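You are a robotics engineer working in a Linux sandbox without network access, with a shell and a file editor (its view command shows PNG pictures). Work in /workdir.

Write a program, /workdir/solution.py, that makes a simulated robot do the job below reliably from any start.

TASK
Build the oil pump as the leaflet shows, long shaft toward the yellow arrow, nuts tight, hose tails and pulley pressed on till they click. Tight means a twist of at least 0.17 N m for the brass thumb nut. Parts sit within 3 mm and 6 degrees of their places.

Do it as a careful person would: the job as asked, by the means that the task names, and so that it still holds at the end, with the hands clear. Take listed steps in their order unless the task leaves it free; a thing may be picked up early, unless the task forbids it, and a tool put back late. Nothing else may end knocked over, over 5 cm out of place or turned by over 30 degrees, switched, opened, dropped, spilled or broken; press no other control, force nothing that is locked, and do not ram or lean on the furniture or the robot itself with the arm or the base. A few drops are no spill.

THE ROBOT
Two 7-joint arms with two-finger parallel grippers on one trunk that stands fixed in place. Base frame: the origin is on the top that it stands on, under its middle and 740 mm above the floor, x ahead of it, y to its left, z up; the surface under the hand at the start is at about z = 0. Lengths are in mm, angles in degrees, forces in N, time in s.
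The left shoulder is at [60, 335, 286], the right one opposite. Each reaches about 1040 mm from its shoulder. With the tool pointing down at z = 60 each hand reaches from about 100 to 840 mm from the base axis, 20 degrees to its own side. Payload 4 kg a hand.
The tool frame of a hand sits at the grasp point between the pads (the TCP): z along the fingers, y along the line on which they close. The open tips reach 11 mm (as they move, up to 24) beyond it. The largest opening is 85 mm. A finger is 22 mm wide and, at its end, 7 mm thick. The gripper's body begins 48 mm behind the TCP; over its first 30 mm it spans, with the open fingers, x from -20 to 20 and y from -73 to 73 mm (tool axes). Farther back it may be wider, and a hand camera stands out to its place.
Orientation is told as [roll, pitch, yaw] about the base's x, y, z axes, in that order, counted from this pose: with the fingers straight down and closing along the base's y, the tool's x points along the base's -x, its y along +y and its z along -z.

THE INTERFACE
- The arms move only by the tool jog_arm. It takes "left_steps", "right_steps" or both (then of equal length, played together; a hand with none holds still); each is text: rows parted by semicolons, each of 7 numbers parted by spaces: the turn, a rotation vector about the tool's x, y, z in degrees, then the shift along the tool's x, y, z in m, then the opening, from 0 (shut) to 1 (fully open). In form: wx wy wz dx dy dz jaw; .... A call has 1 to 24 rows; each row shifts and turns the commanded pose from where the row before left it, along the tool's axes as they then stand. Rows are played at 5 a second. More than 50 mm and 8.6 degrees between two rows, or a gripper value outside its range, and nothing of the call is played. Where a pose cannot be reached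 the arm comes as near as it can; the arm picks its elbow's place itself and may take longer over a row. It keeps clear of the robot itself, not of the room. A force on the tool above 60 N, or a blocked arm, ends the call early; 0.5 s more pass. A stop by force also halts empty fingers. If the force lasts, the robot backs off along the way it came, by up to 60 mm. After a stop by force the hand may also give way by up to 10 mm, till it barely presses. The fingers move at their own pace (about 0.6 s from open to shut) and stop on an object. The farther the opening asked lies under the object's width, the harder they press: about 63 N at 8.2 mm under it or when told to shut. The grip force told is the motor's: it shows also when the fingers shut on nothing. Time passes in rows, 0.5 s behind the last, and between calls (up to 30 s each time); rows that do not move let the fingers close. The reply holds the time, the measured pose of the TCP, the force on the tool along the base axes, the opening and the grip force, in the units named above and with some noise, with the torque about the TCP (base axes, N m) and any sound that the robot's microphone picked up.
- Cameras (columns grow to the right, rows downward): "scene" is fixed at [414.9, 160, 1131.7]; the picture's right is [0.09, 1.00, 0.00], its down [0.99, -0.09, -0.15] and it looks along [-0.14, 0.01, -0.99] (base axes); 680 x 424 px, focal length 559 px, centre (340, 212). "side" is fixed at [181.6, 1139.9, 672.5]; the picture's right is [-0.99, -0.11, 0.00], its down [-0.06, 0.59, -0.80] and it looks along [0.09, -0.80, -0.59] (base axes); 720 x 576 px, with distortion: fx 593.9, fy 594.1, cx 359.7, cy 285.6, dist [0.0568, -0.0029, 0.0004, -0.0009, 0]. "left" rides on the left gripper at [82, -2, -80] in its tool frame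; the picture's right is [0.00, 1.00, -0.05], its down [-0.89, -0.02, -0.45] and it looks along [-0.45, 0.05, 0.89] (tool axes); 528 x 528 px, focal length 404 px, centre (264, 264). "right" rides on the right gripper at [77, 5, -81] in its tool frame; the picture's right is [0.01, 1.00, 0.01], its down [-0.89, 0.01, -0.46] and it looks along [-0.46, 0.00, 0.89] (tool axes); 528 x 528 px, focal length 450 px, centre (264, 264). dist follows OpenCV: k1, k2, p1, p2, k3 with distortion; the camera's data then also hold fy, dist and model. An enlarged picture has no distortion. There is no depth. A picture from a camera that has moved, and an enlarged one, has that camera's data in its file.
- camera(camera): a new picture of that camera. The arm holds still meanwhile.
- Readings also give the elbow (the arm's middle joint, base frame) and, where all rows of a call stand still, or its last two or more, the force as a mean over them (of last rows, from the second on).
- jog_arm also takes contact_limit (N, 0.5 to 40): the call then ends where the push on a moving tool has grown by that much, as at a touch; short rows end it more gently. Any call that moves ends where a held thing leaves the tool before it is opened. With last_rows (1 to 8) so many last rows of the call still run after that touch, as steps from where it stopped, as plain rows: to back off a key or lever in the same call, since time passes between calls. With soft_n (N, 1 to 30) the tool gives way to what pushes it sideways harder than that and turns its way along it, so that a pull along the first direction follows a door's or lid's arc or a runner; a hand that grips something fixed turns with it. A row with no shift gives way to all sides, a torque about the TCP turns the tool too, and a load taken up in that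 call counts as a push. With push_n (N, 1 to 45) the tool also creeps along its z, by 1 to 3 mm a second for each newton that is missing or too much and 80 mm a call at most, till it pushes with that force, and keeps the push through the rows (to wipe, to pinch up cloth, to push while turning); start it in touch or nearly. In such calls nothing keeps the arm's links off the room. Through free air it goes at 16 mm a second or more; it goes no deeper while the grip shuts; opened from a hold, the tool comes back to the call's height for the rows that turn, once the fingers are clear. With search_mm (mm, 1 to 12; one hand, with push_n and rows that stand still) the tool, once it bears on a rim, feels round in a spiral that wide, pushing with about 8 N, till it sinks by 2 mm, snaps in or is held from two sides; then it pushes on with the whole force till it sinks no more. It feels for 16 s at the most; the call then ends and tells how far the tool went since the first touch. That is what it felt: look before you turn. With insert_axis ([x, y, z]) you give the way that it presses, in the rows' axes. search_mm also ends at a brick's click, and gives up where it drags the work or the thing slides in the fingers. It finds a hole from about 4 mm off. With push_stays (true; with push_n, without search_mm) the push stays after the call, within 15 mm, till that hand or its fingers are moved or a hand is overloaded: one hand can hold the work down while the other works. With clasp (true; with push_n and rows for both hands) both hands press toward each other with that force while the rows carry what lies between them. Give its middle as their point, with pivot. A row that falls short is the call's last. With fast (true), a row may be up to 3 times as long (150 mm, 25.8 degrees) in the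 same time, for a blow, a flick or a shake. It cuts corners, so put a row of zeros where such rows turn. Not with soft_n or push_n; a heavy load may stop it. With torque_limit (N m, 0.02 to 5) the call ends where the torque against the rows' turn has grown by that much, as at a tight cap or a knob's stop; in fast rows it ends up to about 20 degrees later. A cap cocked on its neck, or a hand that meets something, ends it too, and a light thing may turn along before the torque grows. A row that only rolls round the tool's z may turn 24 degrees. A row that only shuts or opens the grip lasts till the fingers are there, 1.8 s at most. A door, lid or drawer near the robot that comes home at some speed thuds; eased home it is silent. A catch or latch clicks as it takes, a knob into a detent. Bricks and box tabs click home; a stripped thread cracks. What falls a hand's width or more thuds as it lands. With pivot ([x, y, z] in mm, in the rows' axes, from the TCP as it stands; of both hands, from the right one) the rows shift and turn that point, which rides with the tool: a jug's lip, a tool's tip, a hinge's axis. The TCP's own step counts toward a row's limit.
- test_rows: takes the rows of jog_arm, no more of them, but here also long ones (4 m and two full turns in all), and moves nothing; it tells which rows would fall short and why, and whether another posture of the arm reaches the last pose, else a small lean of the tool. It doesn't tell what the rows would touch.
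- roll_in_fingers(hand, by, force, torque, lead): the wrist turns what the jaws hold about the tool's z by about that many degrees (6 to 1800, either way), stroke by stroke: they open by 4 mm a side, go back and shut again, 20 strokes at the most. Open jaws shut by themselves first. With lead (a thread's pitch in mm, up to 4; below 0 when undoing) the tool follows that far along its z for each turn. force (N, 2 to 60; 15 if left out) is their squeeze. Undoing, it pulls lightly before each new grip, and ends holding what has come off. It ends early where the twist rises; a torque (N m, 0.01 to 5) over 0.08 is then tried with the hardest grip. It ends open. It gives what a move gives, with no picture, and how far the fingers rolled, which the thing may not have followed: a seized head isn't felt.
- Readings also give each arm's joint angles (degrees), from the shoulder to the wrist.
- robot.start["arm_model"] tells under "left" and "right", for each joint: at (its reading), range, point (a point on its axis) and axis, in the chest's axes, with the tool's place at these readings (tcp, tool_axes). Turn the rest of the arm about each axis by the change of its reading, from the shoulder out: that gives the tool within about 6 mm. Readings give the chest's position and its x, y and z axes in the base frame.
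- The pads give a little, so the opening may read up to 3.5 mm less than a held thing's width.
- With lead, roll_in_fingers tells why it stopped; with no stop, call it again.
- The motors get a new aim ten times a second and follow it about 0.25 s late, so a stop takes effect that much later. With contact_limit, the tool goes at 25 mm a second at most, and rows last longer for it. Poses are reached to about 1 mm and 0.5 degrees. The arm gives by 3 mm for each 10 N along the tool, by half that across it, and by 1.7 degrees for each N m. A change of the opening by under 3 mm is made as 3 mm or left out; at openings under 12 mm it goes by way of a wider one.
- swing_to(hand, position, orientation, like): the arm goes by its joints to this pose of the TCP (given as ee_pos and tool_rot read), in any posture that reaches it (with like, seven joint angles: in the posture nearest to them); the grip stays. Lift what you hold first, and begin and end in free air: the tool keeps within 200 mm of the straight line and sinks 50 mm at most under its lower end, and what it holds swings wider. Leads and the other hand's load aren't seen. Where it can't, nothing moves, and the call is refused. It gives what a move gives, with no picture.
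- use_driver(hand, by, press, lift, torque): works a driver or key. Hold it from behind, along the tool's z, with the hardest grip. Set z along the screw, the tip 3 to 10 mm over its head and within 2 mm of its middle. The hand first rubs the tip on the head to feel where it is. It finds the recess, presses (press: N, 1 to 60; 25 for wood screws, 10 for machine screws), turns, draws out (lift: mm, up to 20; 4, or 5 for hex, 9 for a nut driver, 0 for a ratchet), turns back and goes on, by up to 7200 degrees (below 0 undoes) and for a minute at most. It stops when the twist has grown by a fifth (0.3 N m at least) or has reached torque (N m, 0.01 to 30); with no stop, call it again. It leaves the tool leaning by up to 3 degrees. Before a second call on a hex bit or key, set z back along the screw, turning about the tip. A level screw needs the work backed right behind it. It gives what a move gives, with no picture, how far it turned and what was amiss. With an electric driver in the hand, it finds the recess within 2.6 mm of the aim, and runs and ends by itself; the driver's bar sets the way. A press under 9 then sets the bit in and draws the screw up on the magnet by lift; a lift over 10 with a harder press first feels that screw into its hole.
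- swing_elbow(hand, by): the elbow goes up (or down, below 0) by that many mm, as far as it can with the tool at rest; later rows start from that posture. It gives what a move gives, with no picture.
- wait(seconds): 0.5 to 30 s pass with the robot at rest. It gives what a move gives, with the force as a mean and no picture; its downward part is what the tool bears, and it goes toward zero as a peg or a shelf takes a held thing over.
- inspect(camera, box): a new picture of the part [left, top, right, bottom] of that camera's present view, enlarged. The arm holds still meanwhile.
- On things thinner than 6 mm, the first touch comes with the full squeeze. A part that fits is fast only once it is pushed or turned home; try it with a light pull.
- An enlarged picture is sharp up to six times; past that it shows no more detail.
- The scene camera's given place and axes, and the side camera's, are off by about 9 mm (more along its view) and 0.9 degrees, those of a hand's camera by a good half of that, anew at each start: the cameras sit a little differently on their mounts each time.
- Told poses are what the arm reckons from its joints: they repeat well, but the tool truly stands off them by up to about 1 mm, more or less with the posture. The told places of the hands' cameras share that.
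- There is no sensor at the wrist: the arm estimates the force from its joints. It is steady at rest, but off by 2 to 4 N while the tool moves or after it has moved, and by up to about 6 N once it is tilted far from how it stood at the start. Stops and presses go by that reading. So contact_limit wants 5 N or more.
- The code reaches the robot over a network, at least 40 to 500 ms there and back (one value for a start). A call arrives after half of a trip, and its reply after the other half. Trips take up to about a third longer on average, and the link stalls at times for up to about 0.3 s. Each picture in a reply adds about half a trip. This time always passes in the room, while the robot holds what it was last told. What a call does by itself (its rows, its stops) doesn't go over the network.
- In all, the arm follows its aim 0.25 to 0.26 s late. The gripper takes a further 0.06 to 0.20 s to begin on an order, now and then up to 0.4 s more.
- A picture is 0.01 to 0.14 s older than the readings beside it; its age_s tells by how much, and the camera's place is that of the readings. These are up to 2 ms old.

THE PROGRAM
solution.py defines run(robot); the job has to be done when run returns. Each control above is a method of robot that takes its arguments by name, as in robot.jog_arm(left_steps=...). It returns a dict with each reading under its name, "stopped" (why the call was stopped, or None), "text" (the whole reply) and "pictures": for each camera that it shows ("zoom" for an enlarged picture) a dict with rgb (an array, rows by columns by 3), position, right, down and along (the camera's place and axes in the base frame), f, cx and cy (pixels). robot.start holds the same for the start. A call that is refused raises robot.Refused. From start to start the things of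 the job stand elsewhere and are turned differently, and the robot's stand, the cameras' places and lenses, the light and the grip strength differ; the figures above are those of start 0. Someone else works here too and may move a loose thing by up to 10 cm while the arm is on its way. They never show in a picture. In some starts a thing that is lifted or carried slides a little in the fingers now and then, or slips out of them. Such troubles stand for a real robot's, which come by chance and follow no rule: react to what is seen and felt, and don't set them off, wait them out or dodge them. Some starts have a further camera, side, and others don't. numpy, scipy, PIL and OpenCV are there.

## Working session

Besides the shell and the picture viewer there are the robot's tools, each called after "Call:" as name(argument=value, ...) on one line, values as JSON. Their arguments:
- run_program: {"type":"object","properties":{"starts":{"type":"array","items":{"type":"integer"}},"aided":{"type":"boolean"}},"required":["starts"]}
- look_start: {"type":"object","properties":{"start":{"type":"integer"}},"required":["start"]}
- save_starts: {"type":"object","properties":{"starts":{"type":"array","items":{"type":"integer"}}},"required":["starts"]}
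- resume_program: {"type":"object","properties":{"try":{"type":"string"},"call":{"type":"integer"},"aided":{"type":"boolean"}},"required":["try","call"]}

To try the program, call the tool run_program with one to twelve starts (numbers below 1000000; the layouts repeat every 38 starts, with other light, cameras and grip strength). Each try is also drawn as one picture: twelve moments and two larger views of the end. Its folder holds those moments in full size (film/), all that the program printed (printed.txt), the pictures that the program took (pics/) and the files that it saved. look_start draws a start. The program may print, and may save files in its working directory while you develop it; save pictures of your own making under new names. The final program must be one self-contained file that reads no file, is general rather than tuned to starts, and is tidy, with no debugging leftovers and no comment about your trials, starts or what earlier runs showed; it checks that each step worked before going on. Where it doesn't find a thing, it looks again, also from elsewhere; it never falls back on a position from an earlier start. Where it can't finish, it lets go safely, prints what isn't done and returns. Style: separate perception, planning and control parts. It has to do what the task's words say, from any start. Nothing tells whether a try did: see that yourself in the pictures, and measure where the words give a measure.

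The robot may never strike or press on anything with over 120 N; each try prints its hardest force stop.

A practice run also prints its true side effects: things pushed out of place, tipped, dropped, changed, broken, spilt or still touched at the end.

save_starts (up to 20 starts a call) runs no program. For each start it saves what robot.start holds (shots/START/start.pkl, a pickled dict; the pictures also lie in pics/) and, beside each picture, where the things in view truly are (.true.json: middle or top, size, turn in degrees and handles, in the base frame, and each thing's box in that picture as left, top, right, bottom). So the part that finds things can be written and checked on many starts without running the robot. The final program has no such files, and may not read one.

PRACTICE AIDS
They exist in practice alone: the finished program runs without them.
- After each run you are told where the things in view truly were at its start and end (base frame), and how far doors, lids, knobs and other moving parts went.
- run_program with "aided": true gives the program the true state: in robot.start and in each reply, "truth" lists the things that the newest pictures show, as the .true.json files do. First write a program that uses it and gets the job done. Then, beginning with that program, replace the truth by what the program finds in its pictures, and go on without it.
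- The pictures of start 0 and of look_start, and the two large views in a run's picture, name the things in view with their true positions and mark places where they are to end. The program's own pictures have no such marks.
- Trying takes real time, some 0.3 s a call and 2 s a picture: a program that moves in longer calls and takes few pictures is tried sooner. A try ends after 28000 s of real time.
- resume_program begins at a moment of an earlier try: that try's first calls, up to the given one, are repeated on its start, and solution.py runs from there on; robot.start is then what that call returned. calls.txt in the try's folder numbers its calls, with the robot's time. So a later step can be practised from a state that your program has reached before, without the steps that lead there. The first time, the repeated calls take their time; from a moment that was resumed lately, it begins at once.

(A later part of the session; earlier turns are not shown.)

```bash
cd /workdir && cat src/00_head.py src/10_shape.py src/15_parts.py
```

```text
"""Builds the gear oil pump of the leaflet with two arms.

Units are millimetres, degrees and newtons.  A pose is a 4 x 4 matrix.
Layout of the file: geometry, part models, perception, planning, control, the job.
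"""
import contextlib
import copy
import functools
import itertools
from dataclasses import dataclass

import cv2
import numpy as np
from scipy import ndimage
from scipy.optimize import least_squares
from scipy.spatial.transform import Rotation

# ======================================================================================
# Geometry
# ======================================================================================

X, Y, Z = np.eye(3)
HANDS = ("left", "right")
TOOL_DOWN = np.diag([-1.0, 1.0, -1.0])


def unit(v):
    v = np.asarray(v, float)
    return v / np.maximum(np.linalg.norm(v, axis=-1, keepdims=True), 1e-12)


def wrap(angle, period=360.0):
    return (angle + period / 2) % period - period / 2


def heading(v):
    return np.degrees(np.arctan2(v[1], v[0]))


def level(angle):
    """The level unit vector(s) with this heading."""
    a = np.radians(angle)
    return np.stack([np.cos(a), np.sin(a), np.zeros_like(a)], axis=-1)


def angle_between(a, b):
    return np.degrees(np.arccos(np.clip(unit(a) @ unit(b), -1, 1)))


def turn(axis, angle=None):
    """Rotation matrix about an axis, or of a rotation vector given in degrees."""
    vector = np.asarray(axis, float) if angle is None else unit(axis) * angle
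    return cv2.Rodrigues(np.radians(vector))[0]


def turn_vector(rotation):
    return Rotation.from_matrix(rotation).as_rotvec(degrees=True)


def turn_onto(a, b):
    """The shortest rotation that takes direction a to direction b."""
    axis = np.cross(a, b)
    if np.linalg.norm(axis) < 1e-9:
        axis = np.cross(a, X if abs(a[0]) < 0.9 else Y)
    return turn(axis, angle_between(a, b))


def pose(position=(0, 0, 0), rotation=None):
    result = np.eye(4)
    result[:3, 3] = position
    if rotation is not None:
        result[:3, :3] = rotation
    return result


def inverse(frame):
    rotation = frame[:3, :3].T
    return pose(-rotation @ frame[:3, 3], rotation)


def apply(frame, points):
    return np.asarray(points, float) @ frame[:3, :3].T + frame[:3, 3]


def shifted(frame, offset):
    return pose(frame[:3, 3] + offset, frame[:3, :3])


def nudge(change):
    """The pose for three shifts and a rotation vector."""
    return pose(change[:3], turn(change[3:6]))


def gap(a, b):
    """Distance and angle between two poses."""
    cosine = (np.trace(a[:3, :3].T @ b[:3, :3]) - 1) / 2
    return np.linalg.norm(a[:3, 3] - b[:3, 3]), np.degrees(np.arccos(np.clip(cosine, -1, 1)))


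def blend(a, b, share):
    rotation = a[:3, :3] @ turn(turn_vector(a[:3, :3].T @ b[:3, :3]) * share)
    return pose(a[:3, 3] + share * (b[:3, 3] - a[:3, 3]), rotation)


# ======================================================================================
# Models: convex solids and the edges that a camera sees on them
# ======================================================================================

def circle(radius, z, at=(0, 0), count=None):
    count = count or int(np.clip(4 * radius, 16, 48))
    return level(np.arange(count) * 360 / count) * radius + (*at, z)


def rectangle(half_x, half_y, z, rounding=0.0):
    """Corners of a level rectangle, anticlockwise."""
    arc = np.linspace(0, 90, 5) if rounding else np.zeros(1)
    return np.vstack([level(90 * k + arc) * rounding + (sx * (half_x - rounding), sy * (half_y - rounding), z)
                      for k, (sx, sy) in enumerate(((1, 1), (-1, 1), (-1, -1), (1, -1)))])


class Shape:
    """A rigid thing in its own frame, at nominal size."""

    def __init__(self, spacing=1.5):
        self.spacing = spacing
        self.edges = np.zeros((0, 6))     # point and tangent
        self.cones = np.zeros((0, 5))     # axis x and y, height, radius, slope: round faces, for their outlines
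        self.planes = np.zeros((0, 4))    # outward normal and offset, solid by solid
        self.firsts = []                  # each solid's first plane
        self.skin = np.zeros((0, 3))      # the solids' corners
        self.rims = []                    # each solid's first corner

    def ring(self, radius, z, at=(0, 0), keep=None):
        points = circle(radius, z, at)
        rows = np.hstack([points, unit(np.cross(Z, points - (*at, z)))])
        self.edges = np.vstack([self.edges, rows if keep is None else rows[keep(points)]])

    def line(self, *corners):
        for a, b in itertools.pairwise(np.array(corners, float)):
            count = max(1, round(np.linalg.norm(b - a) / self.spacing))
            points = a + np.outer((np.arange(count) + 0.5) / count, b - a)
            self.edges = np.vstack([self.edges, np.hstack([points, np.tile(unit(b - a), (count, 1))])])

    def loop(self, corners):
        self.line(*corners, corners[0])

    def solid(self, lower, upper):
        """A convex solid between two level, anticlockwise polygons with parallel sides."""
        normals = unit(np.cross(np.roll(lower, -1, 0) - lower, upper - lower))
        sides = np.column_stack([normals, (normals * lower).sum(1)])
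        self.firsts.append(len(self.planes))
        self.rims.append(len(self.skin))
        self.planes = np.vstack([self.planes, sides, (0, 0, -1, -lower[0, 2]), (0, 0, 1, upper[0, 2])])
        self.skin = np.vstack([self.skin, lower, upper])

    def prism(self, corners, top):
        self.solid(corners, corners * (1, 1, 0) + Z * top)

    def revolve(self, profile, at=(0, 0), rings=True):
        """A turned body, from (radius, height) pairs in rising order."""
        for radius, z in profile if rings else ():
            self.ring(radius, z, at)
        for (r0, z0), (r1, z1) in itertools.pairwise(profile):
            if z1 > z0:
                self.solid(circle(r0, z0, at, 16), circle(r1, z1, at, 16))
                count = max(1, round((z1 - z0) / self.spacing))
                rows = [(*at, z0 + t * (z1 - z0), r0 + t * (r1 - r0), (r1 - r0) / (z1 - z0))
                        for t in (np.arange(count) + 0.5) / count]
                self.cones = np.vstack([self.cones, rows])

    def include(self, other, frame):
        """Adds another shape, standing upright at this pose."""
        rotation = frame[:3, :3].T
        normals = other.planes[:, :3] @ rotation
        self.firsts += [len(self.planes) + first for first in other.firsts]
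        self.rims += [len(self.skin) + first for first in other.rims]
        self.planes = np.vstack([self.planes, np.column_stack([normals, other.planes[:, 3] + normals @ frame[:3, 3]])])
        self.edges = np.vstack([self.edges,
                                np.hstack([apply(frame, other.edges[:, :3]), other.edges[:, 3:] @ rotation])])
        self.cones = np.vstack([self.cones, np.hstack([apply(frame, other.cones[:, :3]), other.cones[:, 3:]])])
        self.skin = np.vstack([self.skin, apply(frame, other.skin)])

    def outline(self, eye):
        """Rows of point and tangent: the edges and the round faces' outlines that show from the eye."""
        rows = [self.edges]
        centre, radius, slope = self.cones[:, :3], self.cones[:, 3], self.cones[:, 4]
        sight = eye - centre
        cosine = (radius + slope * sight[:, 2]) / np.maximum(np.hypot(sight[:, 0], sight[:, 1]), 1e-6)
        for side in (-1, 1):
            outward = level(heading(sight.T) + side * np.degrees(np.arccos(np.clip(cosine, -1, 1))))
            grazing = np.hstack([centre + outward * radius[:, None], unit(Z + outward * slope[:, None])])
            rows.append(grazing[abs(cosine) < 0.95])
        rows = np.vstack(rows)
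        return rows[~self.hides(rows[:, :3], eye)]

    def hides(self, points, eye, grow=-0.08):
        """Which points have one of the solids, grown by so much, between them and the eye."""
        normals = self.planes[:, :3].T.astype(np.float32)
        room = (self.planes[:, 3] + grow).astype(np.float32) - points.astype(np.float32) @ normals
        speed = (eye - points).astype(np.float32) @ normals + np.float32(1e-9)
        crossing = room / speed
        enter = np.maximum.reduceat(np.where(speed < 0, crossing, 0), self.firsts, axis=1)
        leave = np.minimum.reduceat(np.where(speed > 0, crossing, 1), self.firsts, axis=1)
        return (enter < leave).any(1)

    def distance(self, points):
        """A lower bound of each point's distance from the solids; negative inside."""
        beyond = points @ self.planes[:, :3].T - self.planes[:, 3]
        return np.maximum.reduceat(beyond, self.firsts, axis=1).min(1)

    def surface(self):
        """Points spread over the rims and edges, one to a cell of 3 mm."""
        points = np.vstack([self.skin, self.edges[:, :3]])
        return points[np.unique(np.rint(points / 3), axis=0, return_index=True)[1]]

    def middle(self):
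        return (self.skin.min(0) + self.skin.max(0)) / 2

    def reach(self):
        return np.linalg.norm(self.skin - self.middle, axis=1).max()


@dataclass(eq=False)
class Body:
    """A shape somewhere in the world."""
    kind: str
    pose: np.ndarray
    scale: float = 1.0
    score: float = 0.0
    shape: Shape = None
    lead: float = 0.0         # how much better it suits the pictures than a thing of another kind

    def __post_init__(self):
        self.shape = self.shape or SHAPES[self.kind]

    def at(self, new_pose):
        return Body(self.kind, new_pose, self.scale, self.score, self.shape)

    def world(self, points):
        return apply(self.pose, np.asarray(points, float) * self.scale)

    def local(self, points):
        return (np.asarray(points, float) - self.pose[:3, 3]) @ self.pose[:3, :3] / self.scale

    @property
    def middle(self):
        return self.world(self.shape.middle)

    @property
    def axis(self):
        return self.pose[:3, 2]

    @property
    def reach(self):
        return self.shape.reach * self.scale

    @property
    def skin(self):
        return self.world(self.shape.skin)

    def distance(self, points):
        return self.shape.distance(self.local(points)) * self.scale

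    def clearance(self, other):
        return min(self.distance(other.world(other.shape.surface)).min(),
                   other.distance(self.world(self.shape.surface)).min())

    def hides(self, points, eye, grow=-0.08):
        return self.shape.hides(self.local(points), self.local(eye), grow)


# The pump's frame: origin in the middle of the base's top face, x toward the yellow arrow.
# A loose part's frame: origin in the middle of its underside, z up as it sits in the pump.
SHAFTS = ((18, 0), (-18, 0))
DOWELS = ((52, 0), (-52, 0))
STUDS = ((50, 34), (-50, -34), (50, -34), (-50, 34))
PORTS = ((0, 32), (0, -32))
BASE_HEIGHT, PLATE_HEIGHT, STUD_TOP = 33.0, 6.0, 41.0
CASE_TOP, COVER_TOP, PORT_TOP = 20.0, 30.0, 33.0
TOOTH_PITCH = 36.0
BLOCK_HEIGHT, BLOCK_SOCKET = 18.0, 13.0


def arrow_shape():
    shape, plate = Shape(4.0), PLATE_HEIGHT - BASE_HEIGHT
    corners = np.array([(67.6, 0, plate), (98.7, -18.5, plate), (98.7, 18.5, plate)])
    shape.prism(corners, plate + 1.8)
    shape.loop(corners + 1.8 * Z)
    return shape


def bolts_shape():
    """The base's studs, and the bolts that hold its plate down."""
    shape, plate = Shape(4.0), PLATE_HEIGHT - BASE_HEIGHT
    for at in STUDS:
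        shape.revolve([(3, 0), (3, STUD_TOP - 1)], at, rings=False)
        shape.ring(2, STUD_TOP, at)
        bolt = np.sign(at) * (90, 43)
        shape.ring(8.55, plate + 2.8, bolt)
        shape.prism(circle(8.5, plate, bolt, 12), plate + 2.8)
        shape.prism(circle(6, plate, bolt, 12), plate + 7)
    return shape


def base_shape():
    shape, plate = Shape(4.0), PLATE_HEIGHT - BASE_HEIGHT
    shape.prism(rectangle(105, 58, -BASE_HEIGHT), plate)
    shape.loop(rectangle(105, 58, plate))
    shape.prism(rectangle(61, 45, plate, 8), 0)
    shape.loop(rectangle(61.1, 45.1, 0, 8))
    for radius, places in ((10.15, SHAFTS), (5.05, DOWELS)):
        for at in places:
            shape.ring(radius, 0, at)
    shape.include(arrow_shape(), pose())
    shape.include(bolts_shape(), pose())
    return shape


def block_shape():
    shape = Shape(5.0)
    shape.prism(rectangle(115, 52, 0), BLOCK_HEIGHT)
    shape.loop(rectangle(115, 52, BLOCK_HEIGHT))
    shape.loop(rectangle(115, 52, 0))
    return shape


def turned_shape(profile, bore=None):
    shape = Shape()
    shape.revolve(profile)
    for _, z in (profile[0], profile[-1]) if bore else ():
        shape.ring(bore, z)
    return shape


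def gear_shape(upper_shaft):
    shape, bottom, top = Shape(), 13.0, 32.85
    shape.revolve([(4.8, 0), (6, 1.2), (6, bottom)])
    shape.revolve([(13.6, bottom), (13.6, top)], rings=False)
    shape.revolve([(6, top)] + upper_shaft)
    face = np.array([(13.5, -1.58, 0), (17, -1.97, 0), (19.2, -1.32, 0), (21.14, 0, 0)])
    flank = np.array([(13.2, -2.33, 0), (17, -2.72, 0), (19.4, -2.07, 0), (21.6, -0.7, 0)])
    face, flank = np.vstack([face, face[-2::-1] * (1, -1, 1)]), np.vstack([flank, flank[::-1] * (1, -1, 1)])
    for z in (bottom, top):
        shape.ring(13.6, z, keep=lambda p: abs(wrap(heading(p.T), TOOTH_PITCH)) > 10)
    for angle in np.arange(0, 360, TOOTH_PITCH):
        spin = turn(Z, angle).T
        shape.prism(flank @ spin + Z * (bottom + 1), top - 1)
        for z in (bottom, top):
            shape.line(*(face @ spin + Z * z))
        for corner in flank[3:5] @ spin:
            shape.line(corner + Z * (bottom + 1), corner + Z * (top - 1))
    return shape


def flange_shape(height):
    """The outline and the holes that the case and the cover share."""
    shape = Shape(4.0)
    shape.prism(rectangle(61, 45, 0, 8), height)
    for z in (0, height):
        shape.loop(rectangle(61, 45, z, 8))
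        for radius, places in ((3.65, STUDS), (5.2, DOWELS)):
            for at in places:
                shape.ring(radius, z, at)
    return shape


def case_shape():
    shape = flange_shape(CASE_TOP)
    slot = np.array([(7.1, 21, 0), (7.1, 35.3, 0), (2.9, 39.2, 0), (-2.9, 39.2, 0), (-7.1, 35.3, 0), (-7.1, 21, 0)])
    for z, side in itertools.product((0, CASE_TOP), (1, -1)):
        shape.ring(22.75, z, (18 * side, 0), keep=lambda p: p[:, 0] * side > 7.5)
        shape.line(*(slot * side + Z * z))
    return shape


def cover_shape():
    shape = flange_shape(10)
    for at in SHAFTS:
        shape.revolve([(12.9, 10), (12.9, 25), (12.1, 25.8)], at)
        shape.ring(6.4, 0, at)
    shape.ring(6.4, 25.8, SHAFTS[0])
    for at in PORTS:
        shape.revolve([(10.4, 10), (10.4, 12.6)], at)
        shape.ring(6.4, 13, at)
    return shape


def tail_shape():
    shape = Shape()
    shape.revolve([(4.2, 0), (5.5, 1.45), (5.5, 4.05), (5.5, 5.95), (5.5, 11)])
    hexagon = circle(17 / np.sqrt(3), 11, count=6) @ turn(Z, 30).T
    shape.prism(hexagon, 20)
    shape.loop(hexagon)
    shape.loop(hexagon + Z * 9)
    for corner in hexagon:
        shape.line(corner, corner + Z * 9)
    shape.revolve([(5.12, 20)] + [(r, z) for z in (24.9, 30.9, 36.9) for r in (5.12, 6.47)] + [(5.12, 42.4)])
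    return shape


SHAPES = {
    "base": base_shape(),
    "arrow": arrow_shape(),
    "bolts": bolts_shape(),
    "block": block_shape(),
    "bush": turned_shape([(9.2, 0), (10, 0.8), (10, 13.1), (9.2, 13.9)], bore=7.0),
    "dowel": turned_shape([(3.7, 0), (5, 1.3), (5, 40.7), (3.7, 42)]),
    "case": case_shape(),
    "long gear": gear_shape([(6, 73.45), (5.55, 73.9), (4, 73.9), (4, 84.9), (2.9, 86)]),
    "short gear": gear_shape([(6, 44.7), (4.8, 45.9)]),
    "cover": cover_shape(),
    "nut": turned_shape([(7.25, 0), (7.8, 0.55), (7.8, 9.7), (12.5, 9.7), (12.5, 20.05), (11.65, 20.9)], bore=4.1),
    "hose tail": tail_shape(),
    "pulley": turned_shape([(24, 0), (24, 3), (17.5, 7), (17.5, 9), (24, 13), (24, 16)], bore=4.2),
}


@dataclass(frozen=True)
class Pinch:
    """A place to grip, in the part's frame.  The fingers stay above `floor`."""
    point: tuple
    width: float
    floor: float
    across: tuple = None      # the closing direction; None on a round part
    most_tilt: float = 60.0


@dataclass(frozen=True)
class Part:
    name: str
    period: float             # turn about its axis after which it is the same; 0 if round
    reversible: bool          # the same upside down
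    pinches: tuple
    places: tuple             # where it goes in the pump
    home: float               # height of its underside when it is seated
    mouth: float              # and when it first meets what guides it


CASE_WALLS = tuple([Pinch((x, y, 12), 25.1, 4, (0, 1, 0), 15) for x in (18, -18) for y in (32.45, -32.45)]
                   + [Pinch((x, 0, 12), 23.1, 4, (1, 0, 0), 15) for x in (49.45, -49.45)])

# In the leaflet's order.
PARTS = {
    "bush": Part("bronze bush", 0, True,
                 (Pinch((0, 0, 11.5), 20, 7),), SHAFTS, -13.9, 0),
    "dowel": Part("dowel pin", 0, True,
                  (Pinch((0, 0, 33), 10, 24),), DOWELS, -14, 0),
    "case": Part("gear case", 180, True,
                 CASE_WALLS, ((0, 0),), 0, STUD_TOP),
    "long gear": Part("long shaft gear", TOOTH_PITCH, False,
                      (Pinch((0, 0, 48), 12, 37),), SHAFTS[:1], -13, CASE_TOP - 13),
    "short gear": Part("short shaft gear", TOOTH_PITCH, True,
                       (Pinch((0, 0, 41), 12, 34.5),), SHAFTS[1:], -13, CASE_TOP - 13),
    "cover": Part("pump cover", 360, False,
                  (Pinch((0, 0, 19), 61.8, 12, (1, 0, 0), 45),), ((0, 0),), CASE_TOP, 73),
    "nut": Part("brass thumb nut", 0, False,
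                (Pinch((0, 0, 16), 25, 9),), STUDS, COVER_TOP, STUD_TOP),
    "hose tail": Part("hose tail", 60, False,
                      (Pinch((0, 0, 34), 12.9, 15),), PORTS, PORT_TOP - 11, PORT_TOP),
    "pulley": Part("belt pulley", 0, True,
                   (Pinch((0, 0, 8), 48, 1),), SHAFTS[:1], 61, 73),
}

# The tilts at which things come to rest.
USUAL_TILTS = dict.fromkeys(["block", *PARTS], (0,)) | {"hose tail": (96,)}
ODD_TILTS = {"bush": (90,), "dowel": (90,), "long gear": (40, 90, 108), "short gear": (40, 90), "cover": (180,),
             "nut": (63, 90, 180), "hose tail": (0, 72), "pulley": (90,)}

WIDEST = 85.0
PAD_HALF, PAD_CORNER = 11.0, 4.0


def fingertip(opening):
    """How far the fingertips reach beyond the TCP: they swing on parallel links."""
    return np.sqrt(57.15 ** 2 - (opening / 2 - 4.9) ** 2) - 32


@functools.cache
def gripper_shape(opening, whole):
    """The fingers and their links in the tool frame; the whole hand has its body and cameras too."""
    shape, tip, inner = Shape(6.0), fingertip(opening), opening / 2
    boxes = []
    if whole:
        shape.solid(rectangle(20, max(66, inner + 34), tip - 86), rectangle(20, inner + 34, tip - 50))
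        shape.loop(rectangle(20, inner + 34, tip - 50))
        boxes = [(0, 0, 20, max(66, inner + 34), -95, tip - 86), (0, 0, 42, 42, -200, -80), (-44, 0, 12, 17, -126, -82),
                 (82, 0, 22, 21, -120, -74), (40, 0, 40, 45, -180, -130)]
    for side in (1, -1):
        for half, thick, low, high in ((PAD_HALF, 7, 0, 6.5), (PAD_HALF, 13.5, 6.5, 40), (14, 32, 40, 60)):
            boxes.append((0, side * (inner + thick / 2), half, thick / 2, tip - high, tip - low))
    for x, y, half_x, half_y, back, front in boxes:
        shape.prism(rectangle(half_x, half_y, back) + (x, y, 0), front)
        shape.loop(rectangle(half_x, half_y, front) + (x, y, 0))
    return shape


def gripper(tool, opening, whole=True):
    return Body("gripper", tool, shape=gripper_shape(round(opening), whole))


def pads_shape(opening):
    """The edges of the finger pads that a hand's own camera sees."""
    shape, tip = Shape(0.7), fingertip(opening)
    for side in (1, -1):
        face, rubber, back = side * (opening / 2 + np.array([0, 1.55, 6.6]))
        shape.prism(rectangle(PAD_HALF, 3.3, tip - 38) + Y * (face + back) / 2, tip - PAD_CORNER)
        for x, y in ((PAD_HALF, face), (PAD_HALF, rubber), (PAD_HALF, back), (-PAD_HALF, face)):
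            shape.line((x, y, tip - 34), (x, y, tip - 5))
        shape.line((10.28, face, tip - 1.71), (10.28, back, tip - 1.71))
        shape.line((PAD_HALF, back, tip - 38), (PAD_HALF, face, tip - 38), (-PAD_HALF, face, tip - 38))
    return shape


def mast():
    """The foot and the pole of the robot's camera mast."""
    foot, pole = Shape(), Shape(10.0)
    foot.revolve([(54, -12), (54, 6), (49, 6), (49, 55), (35, 62), (35, 84)])
    foot.prism(rectangle(96, 26, 84) - 28 * X, 110)
    foot.loop(rectangle(96, 26, 110) - 28 * X)
    pole.solid(circle(20, 110, (-12, 0), 8), circle(20, 850, (-160, 0), 8))
    pole.line((8, 0, 110), (-140, 0, 850))
    return [Body("robot", pose(), shape=shape) for shape in (foot, pole)]


def column(shoulder):
    """The part of an arm that stands still."""
    shape = Shape()
    shape.prism(rectangle(52, 52, -12), 3)
    shape.revolve([(48, 3), (48, 60), (48, 120), (50, 180), (62, 240), (62, 335)])
    return Body("robot", pose(shoulder * (1, 1, 0)), shape=shape)
```

```bash
cd /workdir && cat src/20_view.py src/22_bench.py src/25_fit.py
```

```text
# ======================================================================================
# Perception
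# ======================================================================================

class View:
    """A picture with its camera.  `told` is the reported camera pose, `pose` the corrected one."""

    def __init__(self, picture, correction=None):
        self.rgb = np.ascontiguousarray(picture["rgb"], np.uint8)
        self.f = float(picture["f"])
        self.centre = np.array([picture["cx"], picture["cy"]], float) - 0.5
        self.radial = float(picture["dist"][0]) if picture.get("dist") is not None else 0.0
        u, _, vt = np.linalg.svd(np.column_stack([picture[k] for k in ("right", "down", "along")]))
        self.told = pose(picture["position"], u @ vt)
        self.pose = self.told if correction is None else self.told @ correction
        self.usable = np.ones(self.rgb.shape[:2], bool)
        self._smooth = {}

    @property
    def eye(self):
        return self.pose[:3, 3]

    def seen_from(self, camera):
        """The same picture with another camera pose."""
        other = copy.copy(self)
        other.pose = camera
        return other

    def marked(self, mask):
        """The same view with a mask's outline made plain."""
        other = copy.copy(self)
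        other.rgb, other._smooth = self.rgb.copy(), {}
        other.rgb[mask, 2] = 255
        return other

    def project(self, points):
        local = (np.asarray(points, float) - self.eye) @ self.pose[:3, :3]
        flat = local[..., :2] / np.maximum(local[..., 2:], 1.0)
        if self.radial:
            flat = flat * (1 + self.radial * np.minimum((flat ** 2).sum(-1, keepdims=True), 1.0))
        return self.centre + self.f * flat

    def rays(self, pixels):
        flat = (np.asarray(pixels, float) - self.centre) / self.f
        return np.concatenate([flat, np.ones_like(flat[..., :1])], -1) @ self.pose[:3, :3].T

    def pixels(self, step=1):
        rows, columns = self.usable.shape
        return np.stack(np.meshgrid(np.arange(0, columns, step), np.arange(0, rows, step)), -1)

    def at_height(self, pixels, z):
        """The points at height z that these pixels show."""
        rays = self.rays(pixels)
        return self.eye + rays * (z - self.eye[2]) / np.minimum(rays[..., 2:], -1e-3)

    def pixels_per_mm(self, point):
        return self.f / max((np.asarray(point) - self.eye) @ self.pose[:3, 2], 1.0)

    def shows(self, pixels, margin=1):
        """Which pixels lie inside the picture and are not covered by the robot."""
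        rows, columns = self.usable.shape
        u, v = pixels[..., 0], pixels[..., 1]
        inside = (u >= margin) & (v >= margin) & (u <= columns - 1 - margin) & (v <= rows - 1 - margin)
        return inside & self.usable[np.clip(v + 0.5, 0, rows - 1).astype(int),
                                    np.clip(u + 0.5, 0, columns - 1).astype(int)]

    def cover(self, bodies, margin=0.0):
        """The mask of the pixels that these bodies, grown by a margin in mm, cover."""
        mask = np.zeros(self.usable.shape, np.uint8)
        for body in bodies:
            pixels = np.clip(self.project(body.skin), -2e4, 2e4)
            stroke = round(2 * margin * min(self.pixels_per_mm(body.middle), 40))
            for corners in np.split(np.rint(pixels).astype(np.int32), body.shape.rims[1:]):
                hull = cv2.convexHull(corners)
                cv2.fillConvexPoly(mask, hull, 1)
                if stroke:
                    cv2.polylines(mask, [hull], True, 1, stroke)
        return mask.astype(bool)

    def hide_spheres(self, centres, radii):
        mask = np.ones(self.usable.shape, np.uint8)
        for centre, radius in zip(centres, radii):
            if (centre - self.eye) @ self.pose[:3, 2] > 2 * radius:
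                pixel = np.rint(self.project(centre)).astype(int).tolist()
                cv2.circle(mask, pixel, int(radius * self.pixels_per_mm(centre)), 0, -1)
        self.usable = self.usable & mask.astype(bool)

    def smooth(self, sigma):
        """The blurred picture on a square-root scale, which evens out edges in light and shade."""
        if sigma not in self._smooth:
            self._smooth[sigma] = cv2.GaussianBlur(16 * np.sqrt(self.rgb.astype(np.float32) + 8), (0, 0), sigma)
        return self._smooth[sigma]


def sample(image, pixels):
    """Interpolated values of an image at an array of pixels, shaped (rows, columns, 2)."""
    return cv2.remap(image, pixels.astype(np.float32), None, cv2.INTER_LINEAR, borderMode=cv2.BORDER_REPLICATE)


def stitched(wide, tiles):
    """A wide view at twice its size, sharpened with enlarged views from the same place."""
    view = copy.copy(wide)
    view.rgb = cv2.resize(wide.rgb, None, fx=2, fy=2, interpolation=cv2.INTER_CUBIC)
    view.f, view.centre = 2 * wide.f, 2 * wide.centre + 0.5
    view.usable, view._smooth = np.ones(view.rgb.shape[:2], bool), {}
    far = view.eye + 1e4 * view.rays(view.pixels())
    total, weights = 0.01 * view.rgb.astype(np.float32), 0.01
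    for tile in tiles:
        pixels = tile.project(far)
        weight = np.clip(np.minimum(pixels, np.array(tile.usable.shape[::-1]) - 1 - pixels).min(-1) / 12, 0, 1)
        patch = sample(tile.rgb, pixels)
        exposure = view.rgb[weight > 0].mean(0) / patch[weight > 0].mean(0)
        total, weights = total + patch * exposure * weight[..., None], weights + weight[..., None]
    view.rgb = np.clip(np.rint(total / weights), 0, 255).astype(np.uint8)
    return view


class Grid:
    """Square cells over the part of the base plane that the arms can reach."""

    def __init__(self, cell):
        self.cell = cell
        self.corner = np.array([-250.0, -1100.0])
        x, y = np.arange(-250, 1200, cell), np.arange(-1100, 1100, cell)
        self.xy = np.stack(np.meshgrid(x, y, indexing="ij"), -1).astype(float)
        self.shape = self.xy.shape[:2]

    def points(self, z):
        return np.concatenate([self.xy, np.full(self.shape + (1,), float(z))], -1)

    def index(self, points):
        cells = np.rint((np.asarray(points)[..., :2] - self.corner) / self.cell).astype(int)
        return np.clip(cells[..., 0], 0, self.shape[0] - 1), np.clip(cells[..., 1], 0, self.shape[1] - 1)


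def is_green(rgb):
    r, g, b = np.moveaxis(np.asarray(rgb, np.float32), -1, 0)
    return (g > 1.18 * r + 4) & (g > 0.92 * b)


def is_yellow(rgb):
    r, g, b = np.moveaxis(np.asarray(rgb, np.float32), -1, 0)
    return (r > 100) & (r > 0.9 * g) & (g > 0.62 * r) & (b < 0.56 * g)


def spot_pump(views):
    """Rough (score, x, y, heading) of the green base on its black plate with the yellow arrow."""
    grid = Grid(5.0)
    evidence = np.zeros(grid.shape + (3,), np.float32)
    for view in views:
        value = view.rgb.max(-1)
        dark = (value < 0.45 * np.median(value)) & (np.ptp(view.rgb, axis=-1) < 22)
        layers = ((is_green(view.rgb), 25), (dark, 2), (is_yellow(view.rgb), 2))
        for k, (mask, z) in enumerate(layers):
            pixels = view.project(grid.points(z))
            seen = sample(mask.astype(np.float32), pixels) * view.shows(pixels)
            evidence[..., k] = np.maximum(evidence[..., k], seen)
    span = np.arange(-26, 27) * grid.cell
    dx, dy = np.meshgrid(span, span, indexing="ij")
    best = (0.0, 0.0, 0.0, 0.0)
    for yaw in range(0, 360, 10):
        c, s, _ = level(yaw)
        u, v = dx * c + dy * s, dy * c - dx * s
        block = (abs(u) < 58) & (abs(v) < 43)
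        plate = (abs(u) < 100) & (abs(v) < 55) & (abs(u) > 62)
        arrow = np.hypot(u - 85, v) < 18
        score = np.ones(grid.shape, np.float32)
        for k, kernel in enumerate((block, plate & ~arrow, arrow)):
            score *= cv2.filter2D(evidence[..., k], -1, (kernel / kernel.sum()).astype(np.float32))
        cell = np.unravel_index(score.argmax(), score.shape)
        best = max(best, (float(score[cell]), *grid.xy[cell], float(yaw)))
    return best


def disc(radius):
    return cv2.getStructuringElement(cv2.MORPH_ELLIPSE, (2 * max(1, round(radius)) + 1,) * 2)


def morph(mask, operation, radius):
    return cv2.morphologyEx(mask.astype(np.uint8), operation, disc(radius)).astype(bool)


def tint(logs):
    """Red and blue against green, from the logarithms of a colour."""
    return logs[..., ::2] - logs[..., 1:2]


def bare_bench(view, likely):
    """The mask of the smooth, evenly coloured bench top; `likely` are points that mostly lie on it."""
    logs = np.log(cv2.GaussianBlur(view.rgb.astype(np.float32), (0, 0), 1.3) + 10)
    slope = np.sqrt(sum(cv2.Sobel(logs, cv2.CV_32F, *order, scale=1 / 8) ** 2 for order in ((1, 0), (0, 1))).sum(-1))
    pixels = view.project(likely)
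    u, v = np.rint(pixels[view.shows(pixels)]).astype(int).T
    if len(u) < 60:
        return np.zeros_like(view.usable)
    usual = np.median(logs[v, u], axis=0)
    off_colour = np.linalg.norm(tint(logs) - np.median(tint(logs[v, u]), axis=0), axis=-1)
    even = (slope < np.clip(3.5 * np.percentile(slope[v, u], 40), 0.025, 0.045)) & (off_colour < 0.24)
    labels, count = ndimage.label(morph(even & view.usable, cv2.MORPH_OPEN, 2))
    numbers = np.arange(count + 1)
    area = np.bincount(labels.ravel()) / view.pixels_per_mm(likely[view.shows(pixels)].mean(0)) ** 2
    brightness = ndimage.mean(logs[..., 1], labels, numbers) - usual[1]
    alike = (ndimage.mean(off_colour, labels, numbers) < 0.09) & (abs(brightness) < 0.7) & (area > 2500)
    keep = alike | (np.bincount(labels[v, u], minlength=count + 1) > 0.25 * len(u))
    keep[0] = False
    return keep[labels]


class Relief:
    """How high whatever stands on the bench can be at most: every line of sight to bare bench is free."""
    CELL = 10.0
    TOP = 500.0           # this high means a wall, or unknown
    TALLEST = 300.0       # of things that stand on the bench

    def __init__(self, centre):
        self.grid = Grid(self.CELL)
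        self.height = np.full(self.grid.shape, self.TOP)
        self.near_pump = abs(np.linalg.norm(self.grid.xy - centre[:2], axis=-1) - 180) < 60
        self.bench = self.near_pump
        self._room = None

    @property
    def bare(self):
        return self.height == 0

    def likely_bench(self, z):
        return self.grid.points(z)[self.bare if self.bare.sum() > 500 else self.near_pump]

    def carve(self, view, free, z, doubt):
        """Lowers the relief to the lines of sight through the free pixels, less a rim of `doubt` mm."""
        density = view.f / np.linalg.norm(view.at_height(view.centre, z) - view.eye)
        free = morph(morph(free, cv2.MORPH_CLOSE, 15 * density), cv2.MORPH_ERODE, doubt * density)
        for height in np.arange(0, min(self.TOP, view.eye[2] - z - 20), self.CELL):
            cells = np.nonzero(self.height > height)
            pixels = view.project(np.column_stack([self.grid.xy[cells], np.full(len(cells[0]), z + height)]))
            seen = view.shows(pixels)
            u, v = np.rint(pixels[seen]).astype(int).T
            seen[seen] = free[v, u]
            self.height[cells[0][seen], cells[1][seen]] = height
        if self.bare.any():
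            hull = cv2.convexHull(np.argwhere(self.bare)[:, ::-1].astype(np.int32))
            self.bench = cv2.fillConvexPoly(np.zeros(self.grid.shape, np.uint8), hull, 1).astype(bool)
            self.height[self.bench] = np.minimum(self.height[self.bench], self.TALLEST)
        self._room = None

    def lower(self, centres, radii, heights):
        for centre, radius, height in zip(centres, radii, heights):
            under = np.linalg.norm(self.grid.xy - centre[:2], axis=-1) < radius
            self.height[under] = np.minimum(self.height[under], max(height, 0))
        self._room = None

    def room(self, points):
        """The distance from each point to the relief; negative inside it."""
        if self._room is None:
            solid = self.height[..., None] > np.arange(0, self.TOP, self.CELL) + self.CELL / 2
            outside, inside = (ndimage.distance_transform_edt(mask) for mask in (~solid, solid))
            self._room = (outside - np.minimum(inside, 6)) * self.CELL
        layers = np.clip(np.rint(points[..., 2] / self.CELL), 0, self._room.shape[2] - 1).astype(int)
        return self._room[(*self.grid.index(points), layers)]


def visible_edges(body, view, others=()):
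    """The body's edge samples, in its own frame, that this view should show."""
    rows = body.shape.outline(body.local(view.eye))
    points = body.world(rows[:, :3])
    across = np.linalg.norm(np.cross(rows[:, 3:] @ body.pose[:3, :3].T, unit(points - view.eye)), axis=1)
    seen = view.shows(view.project(points), 2) & (across > 0.3)
    sight = unit(body.middle - view.eye)
    for other in others:
        offset = other.middle - view.eye
        if seen.any() and np.linalg.norm(np.cross(offset, sight)) < other.reach + body.reach:
            seen[seen] = ~other.hides(points[seen], view.eye)
    return rows[seen]


def edge_pixels(body, view, rows):
    """Pixels and unit normals of edge samples."""
    pixels = view.project(body.world(rows[:, :3]))
    along = unit(view.project(body.world(rows[:, :3] + 0.2 * rows[:, 3:])) - pixels)
    return pixels, along[:, ::-1] * (1, -1)


def edges_across(view, pixels, normals, reach):
    """Offsets and strengths of the four clearest picture edges on each normal, within `reach` pixels."""
    step = 1.0 if reach < 16 else 2.0
    count = int(reach / step) + 2
    offsets = np.arange(-count, count + 1) * step
    lines = pixels[:, None] + offsets[:, None] * normals[:, None]
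    sideways = 1.5 * step * normals[:, None, ::-1] * (1, -1)
    image = view.smooth(0.8 * step)
    left, middle, right = (sample(image, lines + k * sideways) for k in (-1, 0, 1))
    profile = (left + middle + right) / 3
    slope = np.linalg.norm(profile[:, 2:] - profile[:, :-2], axis=-1) / 2
    before, here, after = slope[:, :-2], slope[:, 1:-1], slope[:, 2:]
    askew = np.linalg.norm(right - left, axis=-1)[:, 2:-2] / 3
    strength = np.where((here >= before) & (here > after), np.maximum(here - 1.2 * askew, 0), 0)
    place = offsets[2:-2] + step * 0.5 * (after - before) / np.maximum(2 * here - before - after, 1e-6)
    order = np.argsort(-strength, axis=1)[:, :4]
    strength = np.take_along_axis(strength, order, 1)
    return np.where(strength > 0, np.take_along_axis(place, order, 1), 1e3), strength


def clarity(strength):
    """How much an edge of this strength counts, from 0 to 1."""
    return strength ** 2 / (strength ** 2 + 3.5 ** 2)


def edge_support(body, view, others=(), tolerance=0.3):
    """The share of the body's expected edges that the picture has, and how many were expected."""
    rows = visible_edges(body, view, others)
    if len(rows) < 6:
        return 0.0, len(rows)
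    slack = max(1.0, tolerance * view.pixels_per_mm(body.middle))
    offsets, strength = edges_across(view, *edge_pixels(body, view, rows), 2 * slack)
    return float((clarity(strength) * np.exp(-0.5 * (offsets / slack) ** 4)).max(1).mean()), len(rows)


def fit_edges(arrange, spread, reaches, others=(), begin=None):
    """Finds the parameters at which model edges lie on picture edges.

    `arrange(parameters)` gives (body, view) pairs, `spread` is each parameter's expected
    size, and `reaches` are the search distances in mm of the successive rounds.
    """
    spread = np.asarray(spread, float)
    values = np.zeros(len(spread)) if begin is None else np.array(begin, float)
    for reach in reaches:
        matches = []
        for body, view in arrange(values):
            rows = visible_edges(body, view, others)
            if len(rows) < 6:
                matches.append(None)
                continue
            pixels, normals = edge_pixels(body, view, rows)
            density = view.pixels_per_mm(body.middle)
            span = max(2.0, reach * density)
            offsets, strength = edges_across(view, pixels, normals, span)
            merit = clarity(strength) * np.sqrt(strength / (strength[:, :1] + 1e-6))
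            matches.append((rows[:, :3], pixels, normals / span, offsets / span, merit))
        found = [m for m in matches if m]
        if not found:
            break

        def travel(trial):
            return np.concatenate([((view.project(body.world(m[0])) - m[1]) * m[2]).sum(1)
                                   for (body, view), m in zip(arrange(trial), matches) if m])

        jacobian = np.column_stack([travel(values + step) / 0.01 for step in np.diag(0.01 * spread)])
        offsets, merit = (np.vstack([m[k] for m in found]) for k in (3, 4))
        change = np.zeros(len(spread))
        for width in (0.7, 0.55, 0.45, 0.35, 0.3, 0.25):
            weights = merit / (1 + ((offsets - (jacobian @ change)[:, None]) / width) ** 2) ** 2
            pick = weights.argmax(1)[:, None]
            weight = np.take_along_axis(weights, pick, 1)[:, 0] / (2 * width) ** 2
            target = np.take_along_axis(offsets, pick, 1)[:, 0]
            change = np.linalg.solve(jacobian.T * weight @ jacobian + np.eye(len(spread)),
                                     jacobian.T @ (weight * target) - values / spread)
        values = values + change * spread
    return values


class EdgeField:
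    """Edge strength by direction in a window of a view, for sliding outlines over it."""
    DIRECTIONS = 8

    def __init__(self, view, point, radius, density):
        self.view = view
        native = view.pixels_per_mm(point)
        self.zoom = min(1.5, density / native)
        self.density = native * self.zoom
        half = int(radius * self.density) + 4
        self.origin = view.project(point) - half / self.zoom
        window = np.stack(np.meshgrid(*[np.arange(2 * half + 1)] * 2), -1) / self.zoom + self.origin
        image = sample(view.smooth(max(0.6, round(0.6 / self.zoom, 1))), window)
        gx, gy = (cv2.Sobel(image, cv2.CV_32F, *order, scale=1 / 8) for order in ((1, 0), (0, 1)))
        xx, yy, xy = (gx * gx).sum(-1), (gy * gy).sum(-1), (gx * gy).sum(-1)
        strength = np.sqrt(np.hypot(xx - yy, 2 * xy))
        crisp = clarity(1.3 * np.maximum(strength - 0.8 * cv2.GaussianBlur(strength, (0, 0), 2.0), 0))
        crisp *= view.shows(window)
        doubled = np.arctan2(2 * xy, xx - yy)
        layers = []
        for k in range(self.DIRECTIONS):
            aligned = crisp * np.maximum(np.cos(doubled - 2 * np.pi * k / self.DIRECTIONS), 0) ** 2
            layers.append(cv2.GaussianBlur(aligned.astype(np.float32), (0, 0), 0.6))
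        self.layers = np.array(layers)

    def slide(self, body, distance, others=(), most=140):
        """The body moved, at its height, to where its outline suits the picture best."""
        rows = visible_edges(body, self.view, others)
        if len(rows) < 10:
            return Body(body.kind, body.pose, body.scale, 0.0, body.shape)
        pixels, normals = edge_pixels(body, self.view, rows[::1 + len(rows) // most])
        cells = np.rint((pixels - self.origin) * self.zoom).astype(int)
        bins = np.rint(np.arctan2(normals[:, 1], normals[:, 0]) / np.pi * self.DIRECTIONS).astype(int)
        span, size = int(distance * self.density) + 1, self.layers.shape[1]
        total = np.zeros((2 * span + 1, 2 * span + 1), np.float32)
        for (u, v), k in zip(cells.tolist(), (bins % self.DIRECTIONS).tolist()):
            if span <= u < size - span and span <= v < size - span:
                total += self.layers[k, v - span:v + span + 1, u - span:u + span + 1]
        shift = (np.array(cv2.minMaxLoc(total)[3]) - span) / self.zoom
        anchor = body.world(rows[:, :3].mean(0))
        moved = self.view.at_height(self.view.project(anchor) + shift, anchor[2])
        return Body(body.kind, shifted(body.pose, moved - anchor), body.scale, total.max() / len(cells), body.shape)
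```

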